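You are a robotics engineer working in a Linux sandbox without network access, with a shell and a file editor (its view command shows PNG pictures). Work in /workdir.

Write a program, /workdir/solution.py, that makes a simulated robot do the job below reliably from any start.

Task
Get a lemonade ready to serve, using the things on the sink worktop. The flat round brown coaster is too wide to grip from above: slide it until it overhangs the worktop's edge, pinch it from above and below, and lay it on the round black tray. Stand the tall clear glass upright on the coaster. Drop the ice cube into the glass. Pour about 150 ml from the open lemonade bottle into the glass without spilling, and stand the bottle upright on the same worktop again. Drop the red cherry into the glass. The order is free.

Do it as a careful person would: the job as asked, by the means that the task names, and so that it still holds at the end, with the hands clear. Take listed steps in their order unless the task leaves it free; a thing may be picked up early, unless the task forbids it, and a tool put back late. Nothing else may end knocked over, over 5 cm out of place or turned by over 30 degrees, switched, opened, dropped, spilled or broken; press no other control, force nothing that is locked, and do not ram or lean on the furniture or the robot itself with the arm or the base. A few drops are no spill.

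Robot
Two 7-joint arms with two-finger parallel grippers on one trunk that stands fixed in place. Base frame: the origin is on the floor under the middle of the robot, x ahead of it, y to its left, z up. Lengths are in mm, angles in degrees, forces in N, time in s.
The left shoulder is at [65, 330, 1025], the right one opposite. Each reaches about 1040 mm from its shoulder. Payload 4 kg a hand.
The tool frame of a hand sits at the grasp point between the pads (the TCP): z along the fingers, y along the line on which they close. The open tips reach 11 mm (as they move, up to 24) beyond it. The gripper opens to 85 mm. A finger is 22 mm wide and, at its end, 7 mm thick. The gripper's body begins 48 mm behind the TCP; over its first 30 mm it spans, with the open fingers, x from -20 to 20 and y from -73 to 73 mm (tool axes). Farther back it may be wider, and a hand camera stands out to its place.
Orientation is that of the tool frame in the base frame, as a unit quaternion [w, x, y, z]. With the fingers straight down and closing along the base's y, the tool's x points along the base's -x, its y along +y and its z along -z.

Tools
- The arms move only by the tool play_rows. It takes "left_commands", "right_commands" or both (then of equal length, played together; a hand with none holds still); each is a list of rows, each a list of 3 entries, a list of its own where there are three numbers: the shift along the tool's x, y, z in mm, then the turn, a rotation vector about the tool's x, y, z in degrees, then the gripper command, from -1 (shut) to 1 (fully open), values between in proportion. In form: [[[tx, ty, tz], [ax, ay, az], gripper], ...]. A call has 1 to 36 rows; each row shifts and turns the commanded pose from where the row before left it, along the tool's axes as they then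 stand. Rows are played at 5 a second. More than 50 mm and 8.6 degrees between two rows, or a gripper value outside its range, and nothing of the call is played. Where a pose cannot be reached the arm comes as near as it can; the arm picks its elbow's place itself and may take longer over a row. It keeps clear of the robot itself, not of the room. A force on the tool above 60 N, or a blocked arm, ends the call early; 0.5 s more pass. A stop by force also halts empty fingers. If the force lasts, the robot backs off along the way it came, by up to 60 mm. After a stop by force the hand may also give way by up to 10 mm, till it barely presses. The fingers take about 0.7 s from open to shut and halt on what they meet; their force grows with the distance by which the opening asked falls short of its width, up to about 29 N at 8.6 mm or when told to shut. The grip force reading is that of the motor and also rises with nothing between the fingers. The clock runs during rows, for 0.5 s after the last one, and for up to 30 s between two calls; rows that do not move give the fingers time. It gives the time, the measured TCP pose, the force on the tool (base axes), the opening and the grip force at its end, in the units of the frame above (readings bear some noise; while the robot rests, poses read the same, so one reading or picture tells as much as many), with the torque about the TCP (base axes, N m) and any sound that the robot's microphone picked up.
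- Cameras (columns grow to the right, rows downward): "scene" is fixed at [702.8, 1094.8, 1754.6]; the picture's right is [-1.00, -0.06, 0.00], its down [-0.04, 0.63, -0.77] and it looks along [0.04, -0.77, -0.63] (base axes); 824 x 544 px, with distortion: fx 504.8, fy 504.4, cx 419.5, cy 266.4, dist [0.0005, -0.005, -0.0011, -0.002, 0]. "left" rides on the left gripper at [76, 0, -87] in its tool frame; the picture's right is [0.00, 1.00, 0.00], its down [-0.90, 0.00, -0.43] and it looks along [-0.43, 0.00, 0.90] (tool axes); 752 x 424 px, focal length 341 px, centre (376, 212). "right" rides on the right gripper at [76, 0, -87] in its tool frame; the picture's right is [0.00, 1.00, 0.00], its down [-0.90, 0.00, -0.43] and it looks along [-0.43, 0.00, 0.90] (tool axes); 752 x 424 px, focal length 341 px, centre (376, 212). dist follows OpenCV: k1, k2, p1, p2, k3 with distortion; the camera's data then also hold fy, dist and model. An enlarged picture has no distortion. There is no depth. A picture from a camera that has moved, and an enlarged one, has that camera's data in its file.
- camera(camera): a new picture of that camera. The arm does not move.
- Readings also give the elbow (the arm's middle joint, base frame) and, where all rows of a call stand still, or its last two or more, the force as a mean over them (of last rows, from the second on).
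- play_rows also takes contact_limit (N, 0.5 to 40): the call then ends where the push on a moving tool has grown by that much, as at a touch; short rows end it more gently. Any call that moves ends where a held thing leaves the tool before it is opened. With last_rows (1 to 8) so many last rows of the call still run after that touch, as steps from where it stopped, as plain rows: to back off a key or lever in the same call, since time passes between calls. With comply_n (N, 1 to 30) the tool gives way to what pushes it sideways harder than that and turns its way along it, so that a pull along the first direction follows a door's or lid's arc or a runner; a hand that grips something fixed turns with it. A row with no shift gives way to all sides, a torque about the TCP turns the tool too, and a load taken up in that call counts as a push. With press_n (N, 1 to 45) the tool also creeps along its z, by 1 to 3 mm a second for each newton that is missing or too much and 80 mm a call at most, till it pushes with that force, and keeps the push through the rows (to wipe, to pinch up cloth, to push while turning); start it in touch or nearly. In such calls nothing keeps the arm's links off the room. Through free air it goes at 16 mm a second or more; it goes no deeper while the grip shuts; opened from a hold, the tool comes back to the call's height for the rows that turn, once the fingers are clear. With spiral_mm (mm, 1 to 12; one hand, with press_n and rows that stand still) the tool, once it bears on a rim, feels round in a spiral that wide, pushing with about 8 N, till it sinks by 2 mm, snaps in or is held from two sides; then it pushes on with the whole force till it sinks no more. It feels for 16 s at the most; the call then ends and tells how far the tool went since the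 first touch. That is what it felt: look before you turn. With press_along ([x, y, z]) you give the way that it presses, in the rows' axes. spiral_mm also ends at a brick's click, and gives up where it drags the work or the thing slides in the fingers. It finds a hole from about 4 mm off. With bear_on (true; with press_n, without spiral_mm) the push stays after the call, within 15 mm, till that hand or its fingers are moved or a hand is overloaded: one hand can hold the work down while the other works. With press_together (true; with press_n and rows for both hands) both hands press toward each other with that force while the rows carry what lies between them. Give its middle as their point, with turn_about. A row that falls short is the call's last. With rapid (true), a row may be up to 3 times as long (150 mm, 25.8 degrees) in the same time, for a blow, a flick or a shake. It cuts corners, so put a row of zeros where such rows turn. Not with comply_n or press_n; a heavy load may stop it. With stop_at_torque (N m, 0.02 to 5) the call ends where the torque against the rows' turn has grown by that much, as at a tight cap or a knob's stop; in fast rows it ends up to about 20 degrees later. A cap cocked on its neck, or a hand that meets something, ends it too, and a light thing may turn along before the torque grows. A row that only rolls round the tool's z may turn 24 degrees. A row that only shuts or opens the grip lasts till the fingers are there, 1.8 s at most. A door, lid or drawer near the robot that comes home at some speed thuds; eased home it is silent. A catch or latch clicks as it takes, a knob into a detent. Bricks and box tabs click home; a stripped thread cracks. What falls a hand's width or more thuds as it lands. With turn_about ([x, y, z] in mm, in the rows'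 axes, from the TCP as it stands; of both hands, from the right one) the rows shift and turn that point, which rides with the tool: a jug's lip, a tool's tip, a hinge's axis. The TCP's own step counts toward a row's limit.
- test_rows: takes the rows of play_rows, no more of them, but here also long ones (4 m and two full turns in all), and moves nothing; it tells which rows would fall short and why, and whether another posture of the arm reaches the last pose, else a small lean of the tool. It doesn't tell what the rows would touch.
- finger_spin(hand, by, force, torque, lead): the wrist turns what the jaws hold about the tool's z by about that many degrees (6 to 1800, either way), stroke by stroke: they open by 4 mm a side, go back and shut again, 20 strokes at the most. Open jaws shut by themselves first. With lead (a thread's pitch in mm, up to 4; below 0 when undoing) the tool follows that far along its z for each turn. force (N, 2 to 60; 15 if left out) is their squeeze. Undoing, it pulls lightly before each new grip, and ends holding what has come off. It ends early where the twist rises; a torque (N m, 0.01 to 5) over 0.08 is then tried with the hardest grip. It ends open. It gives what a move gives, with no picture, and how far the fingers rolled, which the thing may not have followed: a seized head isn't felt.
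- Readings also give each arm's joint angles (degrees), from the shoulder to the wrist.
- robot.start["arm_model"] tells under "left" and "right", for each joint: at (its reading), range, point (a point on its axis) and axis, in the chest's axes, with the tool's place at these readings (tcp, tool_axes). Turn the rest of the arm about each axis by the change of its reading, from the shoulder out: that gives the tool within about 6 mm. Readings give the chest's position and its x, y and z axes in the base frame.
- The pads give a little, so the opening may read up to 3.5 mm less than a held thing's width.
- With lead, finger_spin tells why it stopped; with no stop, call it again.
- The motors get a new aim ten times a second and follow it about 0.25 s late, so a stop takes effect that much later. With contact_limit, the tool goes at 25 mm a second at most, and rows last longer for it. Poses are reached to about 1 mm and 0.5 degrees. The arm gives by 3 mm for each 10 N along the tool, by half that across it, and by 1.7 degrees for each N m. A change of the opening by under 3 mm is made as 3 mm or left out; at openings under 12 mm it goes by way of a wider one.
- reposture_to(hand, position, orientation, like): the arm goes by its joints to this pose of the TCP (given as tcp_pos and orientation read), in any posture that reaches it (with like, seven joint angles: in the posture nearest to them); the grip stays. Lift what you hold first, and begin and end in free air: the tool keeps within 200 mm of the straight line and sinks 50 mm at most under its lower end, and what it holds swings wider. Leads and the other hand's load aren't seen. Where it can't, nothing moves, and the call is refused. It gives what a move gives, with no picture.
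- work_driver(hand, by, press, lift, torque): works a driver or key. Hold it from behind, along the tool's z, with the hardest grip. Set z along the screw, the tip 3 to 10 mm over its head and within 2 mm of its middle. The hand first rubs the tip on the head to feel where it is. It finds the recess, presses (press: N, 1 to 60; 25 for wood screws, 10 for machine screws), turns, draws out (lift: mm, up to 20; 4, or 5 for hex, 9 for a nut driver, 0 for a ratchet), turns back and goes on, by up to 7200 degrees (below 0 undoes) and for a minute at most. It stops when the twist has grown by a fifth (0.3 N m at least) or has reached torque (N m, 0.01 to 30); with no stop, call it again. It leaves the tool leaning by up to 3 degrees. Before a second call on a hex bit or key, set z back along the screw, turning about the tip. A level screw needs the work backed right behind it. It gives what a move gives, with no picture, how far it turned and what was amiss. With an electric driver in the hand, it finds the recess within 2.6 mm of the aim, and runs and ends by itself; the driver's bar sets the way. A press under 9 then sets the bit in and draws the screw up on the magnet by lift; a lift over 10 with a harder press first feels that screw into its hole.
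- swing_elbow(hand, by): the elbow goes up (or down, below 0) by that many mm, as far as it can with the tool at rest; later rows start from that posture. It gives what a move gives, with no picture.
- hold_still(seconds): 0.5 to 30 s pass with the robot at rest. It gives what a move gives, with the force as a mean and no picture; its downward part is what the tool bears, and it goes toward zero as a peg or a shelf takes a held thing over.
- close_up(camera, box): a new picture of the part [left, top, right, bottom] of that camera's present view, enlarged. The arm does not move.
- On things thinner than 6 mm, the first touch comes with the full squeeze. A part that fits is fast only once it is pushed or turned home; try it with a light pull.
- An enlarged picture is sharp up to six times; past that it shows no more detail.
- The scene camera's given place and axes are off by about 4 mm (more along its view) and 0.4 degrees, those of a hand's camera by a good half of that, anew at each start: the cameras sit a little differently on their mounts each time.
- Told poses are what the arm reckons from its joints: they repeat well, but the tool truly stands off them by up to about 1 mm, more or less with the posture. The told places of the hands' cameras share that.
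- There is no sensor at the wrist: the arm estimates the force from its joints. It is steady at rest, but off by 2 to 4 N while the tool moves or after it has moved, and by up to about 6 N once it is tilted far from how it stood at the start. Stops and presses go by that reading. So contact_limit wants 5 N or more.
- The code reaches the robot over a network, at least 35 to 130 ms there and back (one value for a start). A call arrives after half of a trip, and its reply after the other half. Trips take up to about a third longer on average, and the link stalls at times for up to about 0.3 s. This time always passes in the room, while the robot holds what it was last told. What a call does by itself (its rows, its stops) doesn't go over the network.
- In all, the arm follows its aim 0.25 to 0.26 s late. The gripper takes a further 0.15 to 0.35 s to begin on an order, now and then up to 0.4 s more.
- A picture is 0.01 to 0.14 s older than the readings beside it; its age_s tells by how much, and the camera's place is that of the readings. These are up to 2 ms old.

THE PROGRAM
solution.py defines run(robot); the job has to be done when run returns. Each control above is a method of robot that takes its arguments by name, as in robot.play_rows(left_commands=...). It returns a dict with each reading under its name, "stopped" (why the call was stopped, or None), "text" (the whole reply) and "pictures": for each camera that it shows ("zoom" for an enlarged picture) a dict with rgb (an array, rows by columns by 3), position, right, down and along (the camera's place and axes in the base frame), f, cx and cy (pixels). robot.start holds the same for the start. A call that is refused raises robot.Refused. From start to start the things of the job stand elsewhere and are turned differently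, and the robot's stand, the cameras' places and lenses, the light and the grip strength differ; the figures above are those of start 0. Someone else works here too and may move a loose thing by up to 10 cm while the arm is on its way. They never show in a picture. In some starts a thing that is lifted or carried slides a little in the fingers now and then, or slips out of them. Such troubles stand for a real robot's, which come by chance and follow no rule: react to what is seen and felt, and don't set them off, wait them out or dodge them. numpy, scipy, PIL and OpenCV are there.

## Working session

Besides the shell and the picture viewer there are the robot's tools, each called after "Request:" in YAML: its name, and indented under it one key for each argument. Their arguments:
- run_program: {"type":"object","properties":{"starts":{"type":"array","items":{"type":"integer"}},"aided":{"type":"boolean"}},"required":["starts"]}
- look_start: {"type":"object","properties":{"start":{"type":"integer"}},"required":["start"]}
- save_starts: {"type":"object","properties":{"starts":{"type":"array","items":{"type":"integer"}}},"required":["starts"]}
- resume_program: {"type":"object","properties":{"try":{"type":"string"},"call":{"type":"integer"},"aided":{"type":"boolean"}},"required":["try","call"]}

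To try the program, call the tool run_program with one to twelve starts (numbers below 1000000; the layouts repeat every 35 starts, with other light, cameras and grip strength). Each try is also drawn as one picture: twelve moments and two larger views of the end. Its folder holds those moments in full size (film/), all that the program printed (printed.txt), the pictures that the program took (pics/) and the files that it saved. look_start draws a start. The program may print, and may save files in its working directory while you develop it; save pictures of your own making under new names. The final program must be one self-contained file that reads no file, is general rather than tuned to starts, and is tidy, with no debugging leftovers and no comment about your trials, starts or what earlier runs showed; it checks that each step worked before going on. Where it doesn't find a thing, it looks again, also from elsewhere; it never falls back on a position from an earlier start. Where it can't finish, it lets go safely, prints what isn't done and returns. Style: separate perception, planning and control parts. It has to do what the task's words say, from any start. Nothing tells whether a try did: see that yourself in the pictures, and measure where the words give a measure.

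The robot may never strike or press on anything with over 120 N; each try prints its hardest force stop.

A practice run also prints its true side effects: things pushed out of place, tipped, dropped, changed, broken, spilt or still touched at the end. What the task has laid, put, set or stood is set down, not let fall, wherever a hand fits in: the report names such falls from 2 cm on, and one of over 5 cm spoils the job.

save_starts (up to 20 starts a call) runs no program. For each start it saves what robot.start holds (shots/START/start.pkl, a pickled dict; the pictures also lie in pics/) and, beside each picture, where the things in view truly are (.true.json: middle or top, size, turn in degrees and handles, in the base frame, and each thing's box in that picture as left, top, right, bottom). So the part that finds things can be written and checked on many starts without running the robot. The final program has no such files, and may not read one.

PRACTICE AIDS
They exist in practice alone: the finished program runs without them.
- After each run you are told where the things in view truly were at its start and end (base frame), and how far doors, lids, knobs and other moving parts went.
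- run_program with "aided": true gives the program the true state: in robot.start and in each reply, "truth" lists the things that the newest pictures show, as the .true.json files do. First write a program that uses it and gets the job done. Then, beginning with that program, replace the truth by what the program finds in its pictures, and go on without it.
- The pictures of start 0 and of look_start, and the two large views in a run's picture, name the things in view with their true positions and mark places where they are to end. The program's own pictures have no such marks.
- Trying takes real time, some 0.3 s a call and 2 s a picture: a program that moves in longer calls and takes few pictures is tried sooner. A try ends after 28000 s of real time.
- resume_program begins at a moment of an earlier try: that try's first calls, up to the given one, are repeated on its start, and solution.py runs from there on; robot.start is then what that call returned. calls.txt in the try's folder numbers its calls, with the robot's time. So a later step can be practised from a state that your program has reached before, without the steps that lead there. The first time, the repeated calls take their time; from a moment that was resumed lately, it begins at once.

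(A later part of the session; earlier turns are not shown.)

```bash
cd /workdir; cat src/00_head.py src/05_things.py src/10_geometry.py src/15_world.py src/20_picture.py
```

```text
"""Get a lemonade ready to serve: coaster on the tray, glass on the coaster, ice, cherry, 150 ml.

The file has four parts. Geometry and the model of the room come first. Perception finds the
things in pictures. Planning chooses a hand and its poses, and moves nothing. Control drives the
robot, and the job at the end puts the steps together and checks each of them.
"""
import copy
import itertools
import math
from contextlib import suppress
from dataclasses import dataclass, field, replace
from functools import cached_property, lru_cache

import cv2
import numpy as np
from scipy import ndimage
from scipy.spatial import cKDTree
from scipy.spatial.transform import Rotation

# Sizes of the things, in mm.
WORKTOP_HEIGHT, WORKTOP_DEPTH = 910.0, 610.0
TRAY_RADIUS, TRAY_RIM, TRAY_FLOOR = 175.0, 24.0, 4.0
COASTER_RADIUS, COASTER_THICKNESS = 50.0, 6.0
GLASS_RADIUS, GLASS_HEIGHT, GLASS_FLOOR = 32.0, 150.0, 14.0
GLASS_BORE = (27.5, 29.5)    # inner radius at the floor and at the rim
BOTTLE_RADIUS, BOTTLE_HEIGHT, MOUTH_RADIUS = 33.0, 232.0, 12.5
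ICE_SIDE, ICE_HEIGHT = 26.0, 24.0
CHERRY_RADIUS = 10.0
WIDTHS = {"coaster": COASTER_THICKNESS, "glass": 2 * GLASS_RADIUS, "bottle": 2 * BOTTLE_RADIUS, "ice": ICE_SIDE,
          "cherry": 2 * CHERRY_RADIUS}
SERVING = 150.0                              # ml
DISPLACES = {"ice": 7.0, "cherry": 2.0}      # ml


# ======================================================================
# Geometry
# ======================================================================

UP = np.array([0.0, 0.0, 1.0])


def vec(xy, z):
    return np.array([xy[0], xy[1], z], float)


def unit(v):
    return v / np.linalg.norm(v, axis=-1, keepdims=True)


def heading(degrees):
    """The level unit vector with this azimuth."""
    a = np.radians(degrees)
    return np.array([np.cos(a), np.sin(a), 0.0])


def azimuth_of(v):
    return float(np.degrees(np.arctan2(v[1], v[0])))


def wrap(degrees, period=360.0):
    return (degrees + period / 2) % period - period / 2


def apart(a, b):
    """Level distance between two points."""
    return math.hypot(a[0] - b[0], a[1] - b[1])


def turn(axis, degrees):
    return cv2.Rodrigues(np.asarray(axis, float) * np.radians(degrees))[0]


def rotation_vector(R):
    """The axis of a rotation, as long as its angle in degrees."""
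    return np.degrees(cv2.Rodrigues(R)[0][:, 0])


def aim(azimuth, pitch, roll=0.0):
    """Tool axes: fingers toward the azimuth, pitched down; camera on top at roll 0."""
    level, p = heading(azimuth), np.radians(pitch)
    z = level * np.cos(p) - UP * np.sin(p)
    x = level * np.sin(p) + UP * np.cos(p)
    return np.array([x, heading(azimuth - 90), z]).T @ turn(UP, roll)


def circle(radius, count):
    a = np.arange(count) * 2 * np.pi / count
    return radius * np.column_stack([np.cos(a), np.sin(a), np.zeros(count)])


def gap_to_cylinder(points, place, radius, height):
    """Distance of points from an upright cylinder; below zero inside it."""
    beside = np.sqrt((points[..., 0] - place[0]) ** 2 + (points[..., 1] - place[1]) ** 2) - radius
    return np.maximum(beside, points[..., 2] - place[2] - height)


@dataclass
class Pose:
    p: np.ndarray
    R: np.ndarray

    def moved(self, shift):
        return Pose(self.p + shift, self.R)

    def backed(self, distance):
        return self.moved(-distance * self.R[:, 2])

    def at_height(self, z):
        return Pose(vec(self.p, z), self.R)

    def place(self, points):
        """Points in the tool frame, given in the base frame."""
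        return self.p + np.asarray(points, float) @ self.R.T

    def local(self, points):
        return (np.asarray(points, float) - self.p) @ self.R

    def gap(self, other):
        """Distance in mm and angle in degrees to another pose."""
        return math.hypot(*(other.p - self.p)), math.hypot(*rotation_vector(self.R.T @ other.R))

    def toward(self, other, shares):
        """Poses at these shares of the straight way to another pose."""
        spin = rotation_vector(self.R.T @ other.R)
        return [Pose(self.p + s * (other.p - self.p), self.R @ turn(spin, s)) for s in shares]


def holding(point, at, R):
    """The pose with axes R that puts a point of the tool frame at a place."""
    return Pose(at - R @ point, R)


def sweep(poses, step, angle):
    """The straight ways between the poses, cut into steps no longer and no wider than these."""
    passed = poses[:1]
    for a, b in zip(poses, poses[1:]):
        distance, degrees = a.gap(b)
        count = 1 + int(max(distance / step, degrees / angle))
        passed += a.toward(b, np.arange(1, count + 1) / count)
    return passed


# ======================================================================
# The room and the hand
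# ======================================================================

SHAPES = {  # upright cylinders that enclose a thing: radius, height
    "tray": [(TRAY_RADIUS, TRAY_FLOOR)],
    "coaster": [(COASTER_RADIUS, COASTER_THICKNESS)],
    "glass": [(GLASS_RADIUS, GLASS_HEIGHT)],
    "bottle": [(BOTTLE_RADIUS, 165.0), (24.0, 195.0), (17.0, BOTTLE_HEIGHT)],
    "ice": [(17.0, ICE_HEIGHT)],
    "cherry": [(CHERRY_RADIUS + 1, 2 * CHERRY_RADIUS)],
    "cap": [(16.0, 16.0)],
}
BOTTLE_PROFILE = [(30, 0), (32, 10), (32, 45), (32, 80), (32, 120), (31, 145), (27, 165), (21, 185),
                  (16, 205), (16, 214), (MOUTH_RADIUS, BOTTLE_HEIGHT)]


@lru_cache
def body_points(name):
    """Points on the surface of an upright thing, from the middle of its foot."""
    radius, height = SHAPES[name][0]
    profile = [(radius, z) for z in np.linspace(0, height, 2 + int(height // 50))]
    return np.vstack([circle(r, 16) + UP * z for r, z in (BOTTLE_PROFILE if name == "bottle" else profile)])


@dataclass
class Worktop:
    """The worktop: a point on its front edge, the azimuth into it, and its free ends along the edge."""
    origin: np.ndarray
    azimuth: float
    right_end: float = -620.0
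    left_end: float = 620.0

    @property
    def height(self):
        return self.origin[2]

    def at(self, inward, leftward, above=0.0):
        return self.origin + inward * heading(self.azimuth) + leftward * heading(self.azimuth + 90) + above * UP

    def coordinates(self, points):
        offset = points - self.origin
        return offset @ heading(self.azimuth), offset @ heading(self.azimuth + 90)

    def surface(self, border):
        """Points all over the worktop, but for a border."""
        return np.array([self.at(inward, leftward) for inward in np.linspace(border, WORKTOP_DEPTH - border, 15)
                         for leftward in np.linspace(self.right_end + border, self.left_end - border, 30)])

    def margin(self, points):
        """How far points lie inside the worktop's outline."""
        inward, leftward = self.coordinates(points)
        return np.minimum(np.minimum(inward, WORKTOP_DEPTH - inward),
                          np.minimum(leftward - self.right_end, self.left_end - leftward))


@dataclass
class World:
    """What is known of the room."""
    worktop: Worktop
    places: dict                                   # name -> middle of the thing's foot
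    clutter: list = field(default_factory=list)    # (place, radius, height) of what else stands there
    ice_yaw: float = 0.0

    def with_place(self, name, place):
        """The same room with one thing elsewhere, or without it."""
        places = {**self.places, name: place}
        return replace(self, places={key: value for key, value in places.items() if value is not None})

    def with_move(self, name, place):
        """The same room with one thing elsewhere, and with it whatever it bears."""
        old, reach = self.places[name], SHAPES[name][0][0]
        return replace(self, places={key: at + place - old if at[2] > old[2] and apart(at, old) < reach else at
                                     for key, at in self.places.items()}).with_place(name, place)

    def rests_on(self, name, base, within):
        return name in self.places and base in self.places and apart(self.places[name], self.places[base]) < within

    def set_down(self, name, points):
        """The points at the height at which this thing would stand there."""
        points = np.array(points, float)
        points[..., 2] = self.worktop.height
        for base, reach, rise in (("tray", TRAY_RADIUS - 10, TRAY_FLOOR),
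                                  ("coaster", COASTER_RADIUS - 5, COASTER_THICKNESS),
                                  ("glass", GLASS_RADIUS - 5, GLASS_FLOOR)):
            if base == name:
                break
            if base in self.places:
                over = np.linalg.norm((points - self.places[base])[..., :2], axis=-1) < reach
                points[..., 2] = np.where(over, self.places[base][2] + rise, points[..., 2])
        return points

    def cylinders(self, but=()):
        """Place, radius and height of the cylinders that enclose the things."""
        return self.clutter + [(place, *shape) for name, place in self.places.items() if name not in but
                               for shape in SHAPES[name]]

    def bodies(self, but=()):
        """For each of those cylinders: points that enclose it with some room to spare."""
        return [place + np.vstack([circle(radius + 7, 12) + UP * z for z in (0, height + 4)])
                for place, radius, height in self.cylinders(but)]

    def gap_to_room(self, points):
        """Distance of points from the worktop, the wall behind it and the tray's floor."""
        inward, _ = self.worktop.coordinates(points)
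        gap = np.minimum(np.maximum(-inward, points[..., 2] - self.worktop.height), WORKTOP_DEPTH - 20 - inward)
        return np.minimum(gap, gap_to_cylinder(points, self.places["tray"], *SHAPES["tray"][0]))

    def gap_to_things(self, points, ignore=()):
        """Distance of points from the tray's rim and from the things that are not ignored."""
        tray = self.places["tray"]
        across = np.abs(gap_to_cylinder(points, tray, TRAY_RADIUS - 7, np.inf)) - 7
        gap = np.maximum(across, points[..., 2] - tray[2] - TRAY_RIM)
        for cylinder in self.cylinders(but=("tray", *ignore)):
            gap = np.minimum(gap, gap_to_cylinder(points, *cylinder))
        return gap


# The hand, in its tool frame.
OPEN, WRIST_LENGTH = 85.0, 310.0
EYE = np.array([76.0, 0.0, -87.0])
PAD_POINTS = 16


def fingertip(opening):
    """How far the fingers reach beyond the TCP: they swing forward as they shut."""
    return float(np.sqrt(57.5 ** 2 - (opening / 2 - 5.7) ** 2) - 33.0)


def corners(xs, ys, zs):
    return np.array(list(itertools.product(xs, ys, zs)), float)


def finger_parts(opening, side):
    """Corners of a finger's pad, of its back and of its linkage."""
    half, tip = opening / 2, fingertip(opening)
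    parts = (corners((-11, 11), (half, half + 7), (tip, tip - 20)),
             corners((-14, 14), (half + 14,), (tip - 22,)),
             corners((-14, 14), (half + 31,), (tip - 45,)),
             corners((-18, 18), (62 + 0.2 * half,), (-64 - 0.55 * half,)))
    return [part * [1, side, 1] for part in parts]


@lru_cache
def hand_points(opening):
    """Points on the surface of hand and wrist; the pads come first."""
    left, right = finger_parts(opening, 1), finger_parts(opening, -1)
    rings = [circle(radius, 12) + UP * z for radius, z in
             ((39, -85), (39, -120), (43, -155), (43, -190), (43, -225), (47, -260), (58, -WRIST_LENGTH))]
    fittings = [corners((-20, 0, 20), (-20, 0, 20), (-58,)), corners((64, 94), (-15, 15), (-76, -108)),
                corners((-62,), (-16, 16), (-72, -110)), corners((60, 85), (-45, 0, 45), (-140, -165))]
    return np.vstack([left[0], right[0], *left[1:], *right[1:], *rings, *fittings])


@dataclass
class Hold:
    """A thing in the fingers."""
    name: str
    foot: np.ndarray      # middle of its foot, in the tool frame
    upright: np.ndarray   # the tool's axes when it was taken

    @classmethod
    def of(cls, name, place, pose):
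        return cls(name, pose.local(place), pose.R)

    def point(self, offset):
        """In the tool frame: the point of the thing that lay at this offset from its foot."""
        return self.foot + offset @ self.upright

    @cached_property
    def points(self):
        return self.point(body_points(self.name))

    @property
    def azimuth(self):
        """Where the hand pointed when it took the thing."""
        return azimuth_of(self.upright[:, 2])

    def level(self, azimuth):
        """Tool axes that keep the thing upright while the hand points toward this azimuth."""
        return turn(UP, azimuth - self.azimuth) @ self.upright


# ======================================================================
# Perception
# ======================================================================

class Camera:
    """Where a camera stands and how it maps the room."""

    def __init__(self, data):
        self.position = np.array(data["position"], float)
        self.axes = np.array([data["right"], data["down"], data["along"]], float)
        self.focal = np.float32([data["f"], data.get("fy", data["f"])])
        self.centre = np.float32([data["cx"], data["cy"]])
        self.dist = np.float32(data.get("dist", np.zeros(5)))
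        self.size = np.array(data["rgb"].shape[1::-1])

    def project(self, points):
        offsets = (np.asarray(points) - self.position).astype(np.float32)
        seen = (offsets.reshape(-1, 3) @ self.axes.T.astype(np.float32)).reshape(offsets.shape)
        depth = np.maximum(seen[..., 2], 1.0)
        x, y = seen[..., 0] / depth, seen[..., 1] / depth
        if self.dist.any():
            k1, k2, p1, p2, k3 = self.dist
            r = np.minimum(x * x + y * y, 2.0)
            bulge = 1 + r * (k1 + r * (k2 + r * k3))
            x, y = (x * bulge + 2 * p1 * x * y + p2 * (r + 2 * x * x),
                    y * bulge + 2 * p2 * x * y + p1 * (r + 2 * y * y))
        (fx, fy), (cx, cy) = self.focal, self.centre
        return np.stack([x * fx + cx, y * fy + cy], -1)

    def pixel_size(self, points):
        """Millimetres per pixel at points."""
        return np.maximum((points - self.position) @ self.axes[2], 1.0) / self.focal[0]

    def in_frame(self, pose):
        """The same view, with the camera's place given in another frame."""
        other = copy.copy(self)
        other.position, other.axes = pose.local(self.position), self.axes @ pose.R
        return other

    def box_around(self, points):
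        """The part of the picture, in its own proportions, that holds these points."""
        pixels = np.clip(self.project(points), 0, self.size)
        share = np.clip((np.ptp(pixels, axis=0) / self.size).max(), 1 / 6, 1.0)
        corner = np.clip((pixels.min(0) + pixels.max(0) - share * self.size) / 2, 0, (1 - share) * self.size)
        return [int(value) for value in (*corner, *(corner + share * self.size))]


class Picture(Camera):
    """A picture and the maps that are derived from it."""

    def __init__(self, data, hidden=()):
        """hidden: the corners of bodies that are known to block the view."""
        super().__init__(data)
        self.rgb = data["rgb"]
        logs = self.logs()
        self.free = self.masked(np.ones(logs.shape[:2], np.float32), hidden)
        gx, gy = (cv2.Scharr(logs, cv2.CV_32F, *order) / 32 for order in ((1, 0), (0, 1)))
        squares = np.dstack([(gx * gx - gy * gy).mean(2), (2 * gx * gy).mean(2), (gx * gx + gy * gy).mean(2)])
        squares *= cv2.erode(self.free, np.ones((5, 5)))[..., None]
        energy = cv2.GaussianBlur(squares[..., 2], (0, 0), min(self.focal[0] / 200, 8.0))
        grain = max(4 * float(np.median(energy[self.free > 0])), 2e-5)
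        hues = logs[..., :2] - logs[..., 1:]
        hues -= np.median(hues[self.free > 0], 0)
        self.tints = cv2.pyrDown(np.dstack([hues, np.abs(hues).sum(2), np.log1p(energy / grain)]))
        self.edge_maps = list(self.edges(squares, grain))

    def logs(self):
        return np.log(cv2.GaussianBlur(self.rgb.astype(np.float32), (0, 0), 0.7) + 25.0)

    @staticmethod
    def edges(squares, grain):
        """Ever coarser maps of the doubled direction of lines, as long as each line stands out (0 to 1)."""
        near = cv2.GaussianBlur(squares, (0, 0), 0.9)
        for level in range(4):
            around = cv2.GaussianBlur(near[..., 2], (0, 0), 3.0)
            yield near[..., :2] / (0.7 * near[..., 2] + 0.6 * around + grain * 0.5 ** (level / 2))[..., None]
            near = cv2.GaussianBlur(cv2.pyrDown(near), (0, 0), 0.5)

    def masked(self, mask, bodies):
        for body in bodies:
            ahead = body[(body - self.position) @ self.axes[2] > 10]
            if len(ahead) > 2:
                outline = cv2.convexHull(np.clip(self.project(ahead), -30000, 30000).astype(np.int32))
                cv2.fillConvexPoly(mask, outline, 0.0)
        return mask

    def without(self, bodies, beyond=None):
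        """The same picture without the parts that show these bodies, or that lie beyond an area."""
        other = copy.copy(self)
        other.free = self.masked(self.free.copy(), bodies)
        if beyond is not None:
            other.free *= 1 - self.masked(np.ones_like(self.free), [beyond])
        return other

    @staticmethod
    def sample(image, pixels):
        """The values of a map at these pixels; zero outside of it."""
        flat = pixels.reshape(-1, 2)
        padded = np.zeros((-(-len(flat) // 1024) * 1024, 2), np.float32)
        padded[:len(flat)] = flat
        values = cv2.remap(image, padded.reshape(-1, 1024, 2), None, cv2.INTER_LINEAR)
        return values.reshape(len(padded), -1)[:len(flat)].reshape(pixels.shape[:-1] + image.shape[2:])

    def shows(self, points):
        return self.sample(self.free, self.project(points))

    def tint(self, points, weights):
        """A weighted sum of redness, yellowness, saturation and texture at the points, and whether they are in view."""
        pixels = self.project(points)
        return self.sample(self.tints, pixels / 2) @ np.float32(weights), self.sample(self.free, pixels)

    def support(self, points, tangents, tolerance):
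        """How well a line in the picture runs along each tangent, within so many mm of its point."""
        pixels = self.project(points)
        along = self.project(points + tangents) - pixels
        a, b = along[..., 0], along[..., 1]
        width = tolerance / np.median(self.pixel_size(points.reshape(-1, 3)[::7]))
        level = int(np.clip(round(math.log2(width)), 0, 3))
        found = self.sample(self.edge_maps[level], pixels / 2 ** level)
        return (found[..., 0] * (b * b - a * a) - found[..., 1] * 2 * a * b) / (a * a + b * b + 1e-12)
```

```bash
cd /workdir; cat src/22_patterns.py src/24_find.py src/26_pour_sight.py
```

```text
def arc(radius, height, count, spread=180.0):
    """Points and tangents of a level circle, so many degrees to either side of the x axis."""
    outward = np.array([heading(spread * ((2 * k + 1) / count - 1)) for k in range(count)])
    return np.stack([outward * radius + UP * height, np.cross(UP, outward)], 1)


def flanks(profile, count):
    """Points and tangents of both sides of a round body with this profile of radii and heights."""
    lines = []
    for (r0, z0), (r1, z1) in zip(profile, profile[1:]):
        for side, share in itertools.product((1, -1), (np.arange(count) + 0.5) / count):
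            step = np.array([0.0, side * (r1 - r0), z1 - z0])
            lines.append([np.array([0.0, side * r0, z0]) + share * step, unit(step)])
    return np.array(lines)


def rings(count, *sizes, spread=180.0):
    return np.vstack([arc(radius, height, count, spread)[:, 0] for radius, height in sizes])


def weighted_mean(values, weights):
    return (values * weights).sum(-1) / (weights.sum(-1) + 1e-3)


@dataclass
class Pattern:
    """How a thing looks. Points are given from the middle of its foot, with x toward the camera."""
    lines: np.ndarray             # points and tangents of its edges
    tint: tuple = None            # weights of the tints by which it stands out, scaled to give about 1
    inside: np.ndarray = None     # points that have this colour
    outside: np.ndarray = None    # points beside it, which have not
    faces: np.ndarray = None      # for a thing that is not round: the normal of the face that shows each edge

    def match(self, picture, places, tolerance):
        """Per place: how well the picture agrees with the pattern (up to 1), and how much of it is in view."""
        toward = unit((picture.position - places) * [1, 1, 0] + 1e-6)
        axes = np.stack([toward, np.cross(UP, toward), np.broadcast_to(UP, toward.shape)], 1)
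        if self.faces is not None:
            axes = np.eye(3)
        points = places[:, None] + self.lines[:, 0] @ axes
        facing = 1.0 if self.faces is None else (picture.position - places) @ self.faces.T > 0
        seen = picture.shows(points) * facing
        score = weighted_mean(picture.support(points, self.lines[:, 1] @ axes, tolerance), seen)
        if self.tint:
            within = weighted_mean(*picture.tint(places[:, None] + self.inside @ axes, self.tint))
            beside, shown = picture.tint(places[:, None] + self.outside @ axes, self.tint)
            usual = weighted_mean(beside, shown)
            contrast = within - usual - weighted_mean(np.abs(beside - usual[:, None]), shown)
            score = np.sqrt(np.maximum(score, 0) * np.maximum(np.tanh(contrast), 0)) * (shown.mean(1) > 0.3)
        return score, seen.sum(1) / (seen * 0 + facing).sum(1)

    def score(self, pictures, places, tolerance):
        """The agreement of all pictures that show each place."""
        total, weight = np.zeros((2, len(places)))
        probes = self.lines[::len(self.lines) // 4, 0]
        for picture in pictures:
            in_view = np.flatnonzero(picture.shows(places[:, None] + probes).any(1))
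            for part in np.split(in_view, range(2000, len(in_view), 2000)) if len(in_view) else ():
                score, seen = self.match(picture, places[part], tolerance)
                total[part] += score * seen ** 2
                weight[part] += seen ** 2
        return total / (weight + 0.2)


def cube_pattern(yaw):
    """The outline of the ice cube, and the lines that its refraction shows at half its height."""
    half, lines, faces = ICE_SIDE / 2 - 0.3, [], []
    for quarter in range(0, 360, 90):
        out, along = heading(yaw + quarter), heading(yaw + quarter + 90)
        for height, count, face in ((ICE_HEIGHT - 1, 2, UP), (ICE_HEIGHT / 2 + 0.5, 5, UP), (1.0, 3, out)):
            lines += [[half * out + (16 * (k + 0.5) / count - 8) * along + UP * height, along] for k in range(count)]
            faces += [face] * count
    return Pattern(np.array(lines), (0, 0, 0, 1.2), rings(8, (7, 12), (14, 12)), rings(16, (36, 12)), np.array(faces))


ICE_YAWS = np.arange(0.0, 90.0, 7.5)
PATTERNS = {  # for each thing, one pattern for each way in which it may be turned
    "tray": [Pattern(np.vstack([arc(172, 20.5, 44), arc(158.5, 6, 20)]))],
    "coaster": [Pattern(arc(COASTER_RADIUS, 5, 32), (2.5, 2.5, 0, 0), rings(8, (20, 6), (43, 6)), rings(16, (62, 0)))],
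    "glass": [Pattern(np.vstack([arc(31, 149.3, 40), arc(30, 3, 4, 60), flanks([(29.5, 15), (30.5, 140)], 7)]))],
    "bottle": [Pattern(np.vstack([arc(32, 60.5, 12, 75), arc(33, 123, 12, 75), arc(15.5, 217, 12, 100),
                                  flanks([(32, 62), (30, 95), (33, 123), (31, 150), (12, 208)], 3)]), (0, 2.5, 0, 0),
                       rings(8, (32, 63), (33, 120), (15.5, 217), spread=70),
                       np.vstack([rings(6, (32, 50), (15, 205), spread=60), flanks([(42, 70), (42, 125)], 4)[:, 0]]))],
    "ice": [cube_pattern(yaw) for yaw in ICE_YAWS],
    "cherry": [Pattern(arc(CHERRY_RADIUS, CHERRY_RADIUS, 12), (2.5, 0, 0, 0), rings(6, (3, 10), (7, 10)),
                       rings(12, (18, 10)))],
    "cap": [Pattern(np.vstack([arc(16, 16, 12), flanks([(16, 2), (16, 14)], 2)]), (0, 2, 0, 0),
                    rings(6, (6, 16), (13, 14)), rings(12, (32, 8)))],
}


@dataclass
class Sighting:
    score: float
    place: np.ndarray
    variant: int = 0


def grid(centre, reach, step):
    """Points of a level square around a centre, in rows and columns."""
    offsets = np.arange(-round(reach / step), round(reach / step) + 1) * step
    x, y = np.meshgrid(offsets, offsets, indexing="ij")
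    return centre + np.stack([x, y, np.zeros_like(x)], -1)


def best_of(patterns, pictures, places, tolerance):
    scores = np.array([pattern.score(pictures, places, tolerance) for pattern in patterns])
    variant, index = np.unravel_index(scores.argmax(), scores.shape)
    return Sighting(float(scores.max()), places[index], int(variant))


def sharpen(patterns, pictures, place, reach, tolerance):
    """The best fit near a place, to a fraction of a millimetre."""
    rough = best_of(patterns, pictures, grid(place, reach, reach / 3).reshape(-1, 3), max(tolerance, reach / 3))
    if reach > 2.5:
        return sharpen(patterns, pictures, rough.place, reach / 3, tolerance)
    return rough


def candidates(patterns, pictures, places, step, allowed=True, count=5):
    """The likeliest places in a grid."""
    flat, allowed = places.reshape(-1, 3), np.broadcast_to(allowed, places.shape[:2])
    scores = np.full(allowed.shape, -1.0)
    scores[allowed] = np.max([p.score(pictures, flat[allowed.ravel()], 0.7 * step) for p in patterns[::4]], 0)
    peaks = np.flatnonzero((scores == ndimage.maximum_filter(scores, 5)) & allowed)
    return flat[peaks[np.argsort(-scores.ravel()[peaks])[:count]]]


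SEEN = {"tray": 0.4, "coaster": 0.55, "glass": 0.48, "bottle": 0.43, "ice": 0.38, "cherry": 0.5, "cap": 0.45}
STAYS = 1.4         # how much more a sighting counts at the place where the thing was before
MOVED_BY = 130.0    # how far from its last place a thing is looked for at first


def find_eye(picture):
    """Where a hand's camera truly sits, from the open finger pads in a picture given in the tool frame."""
    rear, front = -26.7, 7.1
    edges = (((11, 43.8, rear), (11, 43.8, front), 8), ((11, 49, rear), (11, 49, front), 6),
             ((-10.6, 42.4, rear), (-10.6, 42.4, front), 8), ((11, 43, front), (11, 48, front), 4),
             ((-10.6, 43, rear), (-10.6, 45.4, rear), 2), ((11, 45, rear), (11, 48, rear), 3))
    lines = np.array([[a + (b - a) * (k + 0.5) / count, unit(b - a)] for *ends, count in edges for side in (1, -1)
                      for a, b in [np.array(ends) * [1, side, 1]] for k in range(count)])
    eye = EYE
    for step, tolerance in ((2.0, 1.0), (0.7, 0.5), (0.25, 0.25)):
        eyes = eye + step * corners(*[range(-4, 5)] * 3)
        scores = picture.support(lines[:, 0] + (picture.position - eyes)[:, None], lines[:, 1], tolerance).mean(1)
        eye = eyes[scores.argmax()]
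    return eye if scores.max() > 0.65 else EYE


def sightings(world, name, pictures, centre, reach):
    """Places on the worktop, within reach of a centre, at which a thing seems to be."""
    if name == "ice":
        known, worktop = world.bodies(but=("tray", "ice")), world.worktop.surface(8)
        pictures = [picture.without(known, worktop) for picture in pictures]
    places = world.set_down(name, grid(centre, reach, 6.0))
    rough = candidates(PATTERNS[name], pictures, places, 6.0, world.worktop.margin(places) > -10)
    return [sharpen(PATTERNS[name], pictures, place, 6.0, 1.5) for place in rough]


def noted(world, name, sighting):
    if name == "ice":
        world = replace(world, ice_yaw=ICE_YAWS[sighting.variant])
    return (world.with_move if name in world.places else world.with_place)(name, sighting.place)


def find_near(world, name, pictures):
    """The sighting of a thing near its last place, or None."""
    last = world.places[name]
    found = [replace(s, score=s.score * (STAYS if apart(s.place, last) < 15 else 1.0))
             for s in sightings(world, name, pictures, last, MOVED_BY)]
    return max((s for s in found if s.score >= SEEN[name]), key=lambda s: s.score, default=None)


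def notice_moves(world, pictures, but):
    """The room, with the large things that are plainly seen elsewhere than before at their new places."""
    for name in ("tray", "glass", "bottle"):
        if name in world.places and name not in but and pictures[0].shows(world.places[name] + UP * 20):
            found = find_near(world, name, pictures)
            if found and found.score > SEEN[name] + 0.1 and apart(found.place, world.places[name]) > 25:
                world = noted(world, name, found)
    return world


def find_things(world, names, pictures):
    """The room, with those of these things that are seen anywhere on the worktop."""
    for name in names:
        world = world.with_place(name, None)
        found = max(sightings(world, name, pictures, world.worktop.at(300, 0), 700.0), key=lambda s: s.score)
        if found.score >= SEEN[name]:
            world = noted(world, name, found)
    return world


def line_scores(pictures, origin, normals, offsets, span, tolerance):
    """Support for level lines, one for each normal and each offset from the origin."""
    scores = []
    for normal in normals:
        along = np.cross(UP, normal)
        points = origin + offsets[:, None, None] * normal + span[:, None] * along
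        seen = np.array([picture.shows(points) for picture in pictures])
        found = np.array([picture.support(points, along, tolerance) for picture in pictures])
        scores.append((found * seen).sum((0, 2)) / (seen.sum((0, 2)) + len(span) / 4))
    return np.array(scores)


def nearest_line(scores, offsets):
    """The offset of the first clear line, going outward."""
    peaks = (scores == ndimage.maximum_filter1d(scores, 7)) & (scores >= 0.6 * scores.max())
    return float(offsets[peaks.argmax()])


def find_worktop(pictures, tray):
    """The edges of the worktop on which the tray lies."""
    along, offsets = np.linspace(-450, 450, 60), np.arange(TRAY_RADIUS + 10, 450, 3.0)
    azimuths = azimuth_of(tray) + np.arange(-70, 70, 1.0)
    front, back = (line_scores(pictures, tray, [sign * heading(a) for a in azimuths], offsets, along, 4.0)
                   for sign in (-1, 1))
    azimuths = azimuths[(front.max(1) + back.max(1) / 2).argmax()] + np.arange(-2, 2, 0.2)
    offsets = np.arange(TRAY_RADIUS + 10, 450, 1.0)
    front = line_scores(pictures, tray, [-heading(a) for a in azimuths], offsets, along, 1.0)
    azimuth = azimuths[front.max(1).argmax()]
    origin = tray - heading(azimuth) * nearest_line(front[front.max(1).argmax()], offsets)
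    offsets = np.arange(TRAY_RADIUS + 60, 800, 2.0)
    ends = line_scores(pictures, origin + heading(azimuth) * 280, [heading(azimuth - 90), heading(azimuth + 90)],
                       offsets, np.linspace(-240, 240, 40), 2.0)
    right, left = (nearest_line(scores, offsets) if scores.max() > 0.25 else offsets[-1] for scores in ends)
    return Worktop(origin, azimuth, -right, left)


def find_tray(pictures, centre, reach, step):
    rough = candidates(PATTERNS["tray"], pictures, grid(centre, reach, step), step, count=3)
    return max((sharpen(PATTERNS["tray"], pictures, place, step, 1.5) for place in rough), key=lambda s: s.score)


def find_room(pictures):
    """The worktop and the tray on it, or None."""
    rough = find_tray(pictures, np.array([600.0, 0.0, WORKTOP_HEIGHT]), 800.0, 10.0)
    heights = [find_tray(pictures, rough.place + UP * rise, 30.0, 6.0) for rise in range(-24, 25, 8)]
    tray = max(heights, key=lambda s: s.score - abs(s.place[2] - WORKTOP_HEIGHT) / 100)
    return World(find_worktop(pictures, tray.place), {"tray": tray.place}) if tray.score > SEEN["tray"] / 2 else None


def unexplored(world):
    """The room, as if anything up to a bottle's height stood all over the worktop."""
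    return replace(world, clutter=[(world.worktop.at(320, left), 340, 240) for left in range(-600, 601, 200)])


def find_clutter(world, pictures):
    """Tall things that are no part of the job: columns that are coloured from every side."""
    places = grid(world.worktop.at(300, 0), 700, 10.0)
    places = places[world.worktop.margin(places) > 0]
    columns = places[:, None] + UP * np.arange(15, 200, 15.0)[:, None]
    world = replace(world, clutter=[])
    while len(world.clutter) < 6:
        views = [picture.without(world.bodies(but=("tray", "glass", "ice"))) for picture in pictures]
        saturation, seen = np.array([view.tint(columns, (0, 0, 1, 0)) for view in views]).swapaxes(0, 1)
        votes = ((saturation > 0.4) * seen).sum(0)
        solid = np.where(votes > 0.7 * seen.sum(0) + 1.5, votes, 0.0)
        strength = solid.sum(1) * ((solid > 0).sum(1) >= 3)
        part = (strength > 0) & (np.linalg.norm(places - places[strength.argmax()], axis=1) < 55)
        if part.sum() < 4:
            break
        world.clutter.append((np.average(places[part], 0, strength[part]), 60.0, 280.0))
    return world


def find_all(pictures):
    """The worktop and what is seen on it, or None. The ice comes last: it is the hardest to tell from the rest."""
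    world = find_room(pictures)
    if world is None:
        return None
    world = find_clutter(find_things(world, ("bottle", "coaster", "cherry", "cap", "glass"), pictures), pictures)
    return find_things(world, ("ice",), pictures)


def novelty(before, after, glass):
    """How much the glass's floor differs between two pictures from the same place, against their grain."""
    patch = grid(glass + UP * (GLASS_FLOOR + 12), 24, 0.6)
    inside = (np.linalg.norm((patch - glass)[..., :2], axis=-1) < 22) & (before.shows(patch) * after.shows(patch) > 0.5)

    def detail(picture, points):
        logs = picture.sample(picture.logs, picture.project(points))
        return logs - cv2.GaussianBlur(logs, (0, 0), 8)

    if inside.mean() < 0.2:
        return 0.0
    new = detail(after, patch)
    change = np.min([cv2.GaussianBlur(((new - detail(before, patch + shift)) ** 2).mean(2), (0, 0), 2)
                     for shift in grid(np.zeros(3), 1.5, 0.5).reshape(-1, 3)], 0)[inside]
    return float(np.sqrt(np.percentile(change, 97) / np.percentile(change, 25)))


def inner_radius(height):
    return np.interp(height, (GLASS_FLOOR, GLASS_HEIGHT), GLASS_BORE)


def volume_up_to(height):
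    """What the glass holds up to this height over its foot, in ml."""
    low, high = GLASS_BORE[0], inner_radius(height)
    return math.pi * (height - GLASS_FLOOR) * (low * low + low * high + high * high) / 3000


class Gauge:
    """Reads the level in the glass from the pictures of a camera that stands still."""

    def __init__(self, empty, glass):
        self.frame = Pose(glass, np.eye(3))
        self.empty, self.level = empty.in_frame(self.frame), GLASS_FLOOR

    def scores(self, picture, heights):
        """For each height: how much like a new surface it looks, by its outline and by the foam on it."""
        now, empty = picture.in_frame(self.frame), self.empty
        facing, near = turn(UP, azimuth_of(now.position)).T, arc(1.0, 0.0, 14, 55)
        outward, tangents = (np.vstack([near, -near]) @ facing).swapaxes(0, 1)

        def around(share):
            return (share * inner_radius(heights))[:, None, None] * outward + heights[:, None, None] * UP

        def brighter(share):
            after, before = (view.sample(view.logs[..., 2], view.project(around(share))) for view in (now, empty))
            return (after - before).mean(1)

        outline = now.support(around(0.98), tangents, 1.0) - np.maximum(0.0, empty.support(around(0.98), tangents, 1.0))
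        return outline.mean(1), np.tanh(brighter(0.75) + brighter(0.35) - 2 * brighter(1.25))

    def read(self, picture):
        """The level over the glass's foot, which cannot have sunk much; None if no surface is seen."""
        heights = np.arange(max(GLASS_FLOOR + 2, self.level - 8), GLASS_HEIGHT - 8, 0.5)
        outline, foam = self.scores(picture, heights)
        scores = outline + 0.5 * foam
        if scores.max() < 0.35:
            return None
        self.level = float(heights[scores.argmax()])
        return self.level


NECK = Pattern(np.vstack([arc(15.5, 217, 20), arc(MOUTH_RADIUS - 1, BOTTLE_HEIGHT, 12),
                          flanks([(28, 162), (13, 205)], 5)]),
               (0, 4.0, 0, 0), rings(12, (14.5, 217)), rings(12, (21, 217), (8, 200)))


def find_neck(picture, pose, hold, sideways):
    """How far the held bottle's neck is off its place: along the bottle, and up to so far along the fingers."""
    bottle = picture.in_frame(Pose(pose.place(hold.foot), pose.R @ hold.upright.T))
    shifts = np.array([along * UP + across * heading(hold.azimuth) for along in np.arange(-36.0, 37.0)
                       for across in np.arange(-sideways, sideways + 1.0)])
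    return best_of([NECK], [bottle], shifts, 1.5)
```

```bash
cd /workdir; cat src/30_arm.py src/32_judge.py src/36_planner.py
```

```text
# ======================================================================
# Planning
# ======================================================================

SIDES = ("right", "left")
OTHER = {"left": "right", "right": "left"}


class Arm:
    """Kinematics of one arm, for many postures at once (angles in degrees)."""

    def __init__(self, model, chest, chest_axes):
        axes = np.array(chest_axes, float)
        self.rest = np.array(model["at"])
        self.low, self.high = np.array(model["range"]).T
        self.points = np.array(chest) + np.array(model["point"]) @ axes
        self.axes = unit(np.array(model["axis"]) @ axes)
        self.tcp = np.array(chest) + np.array(model["tcp"]) @ axes
        self.tool = (np.array(model["tool_axes"]) @ axes).T
        self.skews = np.array([np.cross(np.eye(3), a) for a in self.axes])
        self.shoulder = vec(self.points[0], self.points[1][2])

    def forward(self, q):
        """TCP, tool axes, and a point on and the direction of each joint's axis."""
        angles = np.radians(q - self.rest)[..., None, None]
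        R = np.eye(3) + np.sin(angles) * self.skews + (1 - np.cos(angles)) * (self.skews @ self.skews)
        for k in range(1, 7):
            R[:, k] = R[:, k - 1] @ R[:, k]
        spans = np.diff(np.vstack([self.points, self.tcp]), axis=0)
        ends = self.points[0] + np.cumsum((R @ spans[..., None])[..., 0], 1)
        points = np.concatenate([np.tile(self.points[0], (len(q), 1, 1)), ends[:, :-1]], 1)
        return ends[:, -1], R[:, -1] @ self.tool, points, (R @ self.axes[..., None])[..., 0]

    def links(self, q):
        """Points along the arm, from its base to the TCP."""
        tcp, _, joints, _ = self.forward(q)
        knots = [joints[:, 0] - UP * 150, joints[:, 1], joints[:, 3], joints[:, 5], tcp]
        shares = np.linspace(0, 1, 7)[:, None, None]
        return np.concatenate([a + shares * (b - a) for a, b in zip(knots, knots[1:])]).transpose(1, 0, 2)

    def solve(self, q, poses, rounds, raise_elbow=False):
        """Postures near q that reach the poses, and what they miss in mm."""
        p, R, lever = np.array([pose.p for pose in poses]), np.array([pose.R for pose in poses]), 250.0
        low, high = np.minimum(self.low, q), np.maximum(self.high, q)
        for step in range(rounds + 1):
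            at, axes_now, points, axes = self.forward(q)
            rest = R @ axes_now.transpose(0, 2, 1)
            sine = (rest - rest.transpose(0, 2, 1))[:, [2, 0, 1], [1, 2, 0]] / 2 + 1e-9
            angle = np.arctan2(np.linalg.norm(sine, axis=1), (np.trace(rest, axis1=1, axis2=2) - 1) / 2)
            error = np.hstack([p - at, lever * angle[:, None] * unit(sine)])
            miss = np.linalg.norm(error, axis=1)
            if step == rounds:
                return q, miss
            J = np.concatenate([np.cross(axes, at[:, None] - points), lever * axes], 2)
            inverse = J @ np.linalg.inv(J.transpose(0, 2, 1) @ J + 100.0 * np.eye(6))
            wish = np.zeros_like(q)
            if raise_elbow and step < rounds - 2:
                wish[:, :3] = np.cross(axes[:, :3], points[:, 3:4] - points[:, :3])[..., 2] / 1500
                wish[:, 2] -= 0.05 * np.radians(q[:, 2])
                wish += 0.01 * (np.maximum(self.low + 25 - q, 0) - np.maximum(q - self.high + 25, 0))
            error -= np.einsum("njk,nj->nk", J, wish)
            change = np.degrees(wish + np.einsum("njk,nk->nj", inverse, error))
            change /= np.maximum(1.0, np.abs(change).max(1, keepdims=True) / 25.0)
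            q = np.clip(q + change, low, high)

    def postures_for(self, poses):
        """Elbow-up postures for the poses: all with the wrist bent down, then all with it bent up."""
        poses = poses * 2
        R = np.array([pose.R for pose in poses])
        wrist = np.array([pose.backed(WRIST_LENGTH).p for pose in poses]) - self.shoulder
        q = np.tile([0.0, 25.0, 0.0, 95.0, 0.0, 50.0, 0.0], (len(poses), 1))
        q[:, 0] = np.degrees(np.arctan2(wrist[:, 1], wrist[:, 0])) * np.sign(self.axes[0][2])
        q[len(poses) // 2:, 5] *= -1
        _, axes_now, _, axes = self.forward(q)
        rest = axes_now.transpose(0, 2, 1) @ R
        roll = np.arctan2(rest[:, 1, 0] - rest[:, 0, 1], rest[:, 0, 0] + rest[:, 1, 1])
        q[:, 6] = np.degrees(roll) * np.sign(np.einsum("nk,nk->n", axes[:, 6], axes_now[:, :, 2]))
        return self.solve(np.clip(q, self.low, self.high), poses, 25, raise_elbow=True)[0]

    def elbow_height(self, q):
        return self.forward(q)[2][:, 3, 2] - self.shoulder[2]

    def slack(self, q):
        """Degrees left to the nearest joint limit."""
        return np.minimum(q - self.low, self.high - q).min(-1)


@dataclass
class Leg:
    """Poses that a hand passes in straight lines, and what it must keep clear on the way."""
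    poses: list
    cost: float = 0.0
    opening: float = OPEN
    ignore: tuple = ()       # things that the hand or its load is meant to touch
    carries: Hold = None
    takes: Hold = None       # what the hand holds after this leg
    looks: int = 2           # how many of the first poses are for looking at the thing to be taken
    tilt: object = None


@dataclass
class Plan:
    """Legs for one hand, one after the other, with the joint angles at their poses."""
    side: str
    poses: tuple = ()
    postures: tuple = ()
    hold: Hold = None
    legs: tuple = ()
    cost: float = 0.0

    def way_along(self, leg):
        return list(self.poses[-1:] or leg.poses[:1]) + leg.poses


class Judge:
    """Tells which legs an arm can follow without touching anything, and ranks them."""

    MARGIN, LINK_RADIUS = 6.0, 55.0

    def __init__(self, arms, world, bystanders):
        """bystanders: for each arm, the postures in which it stands while the other one moves."""
        self.arms, self.world = arms, world
        self.bystander = {side: cKDTree(arms[OTHER[side]].links(np.array(bystanders[OTHER[side]])).reshape(-1, 3))
                          for side in SIDES}

    def gap_to_other_arm(self, side, points):
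        return self.bystander[side].query(points, distance_upper_bound=250.0)[0] - self.LINK_RADIUS - 25.0

    def hand_gap(self, side, poses, leg):
        """The least room that hand and load have between these poses; below zero the way is blocked."""
        shape, ignore = hand_points(leg.opening), leg.ignore
        keep = np.where(np.arange(len(shape)) < PAD_POINTS, -1.0, 4.0)
        if leg.carries:
            shape, ignore = np.vstack([shape, leg.carries.points]), ignore + (leg.carries.name,)
            keep = np.r_[keep, np.full(len(leg.carries.points), -8.0)]
        passed = sweep(poses, 20.0, 5.0)
        points = np.array([pose.p for pose in passed])[:, None] + shape @ np.array([pose.R.T for pose in passed])
        if (self.world.gap_to_room(points) < keep).any():
            return -1.0
        gap = self.world.gap_to_things(points, ignore).min() - self.MARGIN
        if gap < 0:
            return gap
        column = gap_to_cylinder(points, self.arms[side].shoulder, 65.0, 70.0)
        return min(gap, column.min(), self.gap_to_other_arm(side, points[::3, ::3]).min())

    def clearance(self, pose, opening):
        """The room that an empty hand has in this pose."""
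        points = pose.place(hand_points(opening))
        return min(self.world.gap_to_room(points).min(), self.world.gap_to_things(points).min())

    def arm_gap(self, side, q):
        """The room that elbow and forearm have in these postures."""
        forearm = self.arms[side].links(q)[:, 13:21]
        lowest = forearm - UP * self.LINK_RADIUS / 2
        gap = np.minimum(self.world.gap_to_things(lowest), self.world.gap_to_room(lowest))
        return np.minimum(gap, self.gap_to_other_arm(side, forearm)).min(1) - self.LINK_RADIUS

    def follow(self, side, ways, q):
        """Tracks ways of equal length from the postures q; gives the postures and a cost for each way."""
        arm, postures = self.arms[side], []
        reached = np.ones(len(ways), bool)
        slack, bend, gap = np.full((3, len(ways)), 99.0)
        for k in range(1, len(ways[0])):
            ends = [way[k - 1:k + 1] for way in ways]
            count = 1 + int(max(max(distance / 70, angle / 14) for distance, angle in (a.gap(b) for a, b in ends)))
            steps = [a.toward(b, np.arange(1, count + 1) / count) for a, b in ends]
            for i in range(count):
                last = i == count - 1
                q, miss = arm.solve(q, [way[i] for way in steps], 7 if last else 4)
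                reached &= miss < (2.0 if last else 8.0)
                slack, bend = np.minimum(slack, arm.slack(q)), np.minimum(bend, q[:, 3])
                gap = np.minimum(gap, self.arm_gap(side, q))
            postures.append(q)
        cost = (np.maximum(0, 15 - slack) / 6 + np.maximum(0, 35 - bend) / 10 + np.maximum(0, 25 - gap) / 15
                + np.maximum(0, np.abs(q[:, [2, 4]]) - [60, 120]).sum(1) / 40
                + np.maximum(0, 150 - arm.elbow_height(q)) / 100)
        return np.stack(postures, 1), np.where(reached & (gap > 0), cost, np.inf)

    def appended(self, side, offers):
        """For offers of (plan, leg, cost): the plans with the leg added, where it can be followed."""
        if offers[0][0].poses:
            q = np.array([plan.postures[-1] for plan, _, _ in offers])
        else:
            q = self.arms[side].postures_for([leg.poses[0] for _, leg, _ in offers])
            offers = offers * (len(q) // len(offers))
        longest = max(len(leg.poses) for _, leg, _ in offers)
        ways = [plan.way_along(leg) + leg.poses[-1:] * (longest - len(leg.poses)) for plan, leg, _ in offers]
        postures, costs = self.follow(side, ways, q)
        return [Plan(side, plan.poses + tuple(leg.poses), plan.postures + tuple(angles[:len(leg.poses)]),
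                     leg.takes or plan.hold, plan.legs + (leg,), cost + more)
                for (plan, leg, cost), angles, more in zip(offers, postures, costs) if np.isfinite(more)]

    def extend(self, plans, stage, wanted):
        """The plans, each with a leg of this stage added; the likeliest are judged first, till there are enough."""
        offers = sorted(((plan, leg) for plan in plans for leg in stage(plan)), key=lambda o: o[0].cost + o[1].cost)
        found, batch = [], []
        for index, (plan, leg) in enumerate(offers, 1):
            cost = plan.cost + leg.cost
            gap = self.hand_gap(plan.side, plan.way_along(leg), leg)
            if gap >= 0:
                batch.append((plan, leg, cost + max(0.0, 20 - gap) / 12))
            if batch and (len(batch) == 8 + 2 * wanted or index == len(offers)):
                found, batch = sorted(found + self.appended(plan.side, batch), key=lambda p: p.cost), []
                if len(found) >= wanted and found[0].cost < cost + 1.0:
                    break
        return found[:2 * wanted]

    def search(self, start, *stages):
        """Plans that lead from the start through one leg of each stage; best first."""
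        for wanted in (3, 24):
            plans, exhausted = [start], True
            for stage in stages:
                plans = self.extend(plans, stage, wanted)
                exhausted &= len(plans) < wanted
            if plans or exhausted:
                break
        return plans

    def swing_is_clear(self, side, start, goal):
        """Whether the hand stays clear while the joints turn evenly from one posture to another."""
        p, R, _, _ = self.arms[side].forward(start + np.linspace(0, 1, 20)[:, None] * (goal - start))
        points = p[:, None] + hand_points(OPEN) @ R.transpose(0, 2, 1)
        return min(self.world.gap_to_room(points).min(), self.world.gap_to_things(points).min()) > 20


class Planner:
    """Chooses the hand and the poses for a step. Each method gives its plans best first."""

    def __init__(self, arms, world, bystanders):
        self.arms, self.world, self.bystanders = arms, world, bystanders
        self.moves, self.judge = Moves(arms, world), Judge(arms, world, bystanders)

    def supposing(self, name, place):
        return Planner(self.arms, self.world.with_place(name, place), self.bystanders)

    def by_either_hand(self, *stages, sides=SIDES):
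        return sorted((plan for side in sides for plan in self.judge.search(Plan(side), *stages)),
                      key=lambda plan: plan.cost)

    def onward(self, state, *stages):
        """Plans that go on from where a hand is now."""
        return self.judge.search(state, *stages)

    # ---- the steps ----

    def push(self):
        """Draw the coaster to a place on the edge at which it can be pinched."""
        plans, moves = [], self.moves
        for slant in sorted(range(-60, 61, 12), key=abs):
            pushes = self.by_either_hand(moves.forks(slant), moves.draws, moves.leaves)
            if pushes:
                spot = pushes[0].legs[1].poses[-1].place(pushes[0].hold.foot)
                pinches = self.supposing("coaster", spot).pinch()
                plans += [replace(push, cost=push.cost + pinches[0].cost) for push in pushes if pinches]
            if plans and min(plan.cost for plan in plans) < 8.5 + abs(slant) / 12:
                break
        return sorted(plans, key=lambda plan: plan.cost)

    def pinch(self):
        return self.by_either_hand(self.moves.pinches, self.moves.lays, self.moves.lowerings)

    def shift(self, name, goal, short=0.0):
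        return self.by_either_hand(self.moves.side_grasps(name), self.moves.carries(goal, short), self.moves.releases)

    def drop(self, name):
        return self.by_either_hand(self.moves.top_grasps(name), self.moves.drops)

    def pour(self):
        return self.by_either_hand(self.moves.side_grasps("bottle"), self.moves.pour_starts, self.moves.pours)

    def make_room(self, plan_step):
        """Plans that stand the glass or the bottle aside, if that frees the way for a step."""
        for name in ("glass", "bottle"):
            if name not in self.world.places or self.world.rests_on(name, "tray", TRAY_RADIUS):
                continue
            if plan_step(self.supposing(name, None)):
                for place in self.moves.free_places(name, self.world.places[name])[:12]:
                    plans = self.shift(name, place)
                    if plans and plan_step(self.supposing(name, place)):
                        return plans
        return []

    # ---- getting there ----

    def escape(self, state, opening):
        """The short way out for a hand that stands too close to something; none if it stands free."""
        now = state.poses[-1]
        if self.judge.clearance(now, opening) > Judge.MARGIN + 4:
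            return []
        ways = [[now, now.backed(back), now.backed(back).moved(UP * rise)]
                for back, rise in ((0, 110), (40, 90), (90, 60), (90, 0))]
        _, costs = self.judge.follow(state.side, ways, np.tile(state.postures[-1], (len(ways), 1)))
        room = [np.mean([min(self.judge.clearance(pose, opening), 20.0) for pose in sweep(way, 15.0, 5.0)])
                for way in ways]
        return ways[np.argmax(room - np.minimum(costs, 100.0))][1:]

    def fits(self, plan, arrivals):
        """Of the ways that arrive at the plan's first pose, those that leave the arm able to go on with it."""
        if not arrivals:
            return []
        postures = np.array([plan.postures[0]] + [way.postures[-1] for way in arrivals])
        _, costs = self.judge.follow(plan.side, [plan.poses[:1] + plan.poses] * len(postures), postures)
        return [way for way, cost in zip(arrivals, costs[1:]) if cost < costs[0] + 0.8]

    def direct_way(self, state, plan):
        """Poses that lead to the plan's first pose without a change of posture, or None."""
        ways = self.fits(plan, self.onward(state, self.moves.transits(plan.poses[0])))
        return ways[0].poses[1:] if ways and ways[0].cost < 3.0 else None

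    def way_with_swing(self, state, plan):
        """A way up into free air, and one that leads from there, in a new posture, down to the plan."""
        ups = self.onward(state, self.moves.heights(state.poses[-1]))
        downs = self.judge.search(Plan(plan.side), self.moves.heights(plan.poses[0]),
                                  self.moves.transits(plan.poses[0]))
        pairs = sorted(itertools.product(ups, self.fits(plan, downs)), key=lambda pair: pair[0].cost + pair[1].cost)
        return next(((up, down) for up, down in pairs
                     if self.judge.swing_is_clear(plan.side, up.postures[-1], down.postures[0])), None)
```

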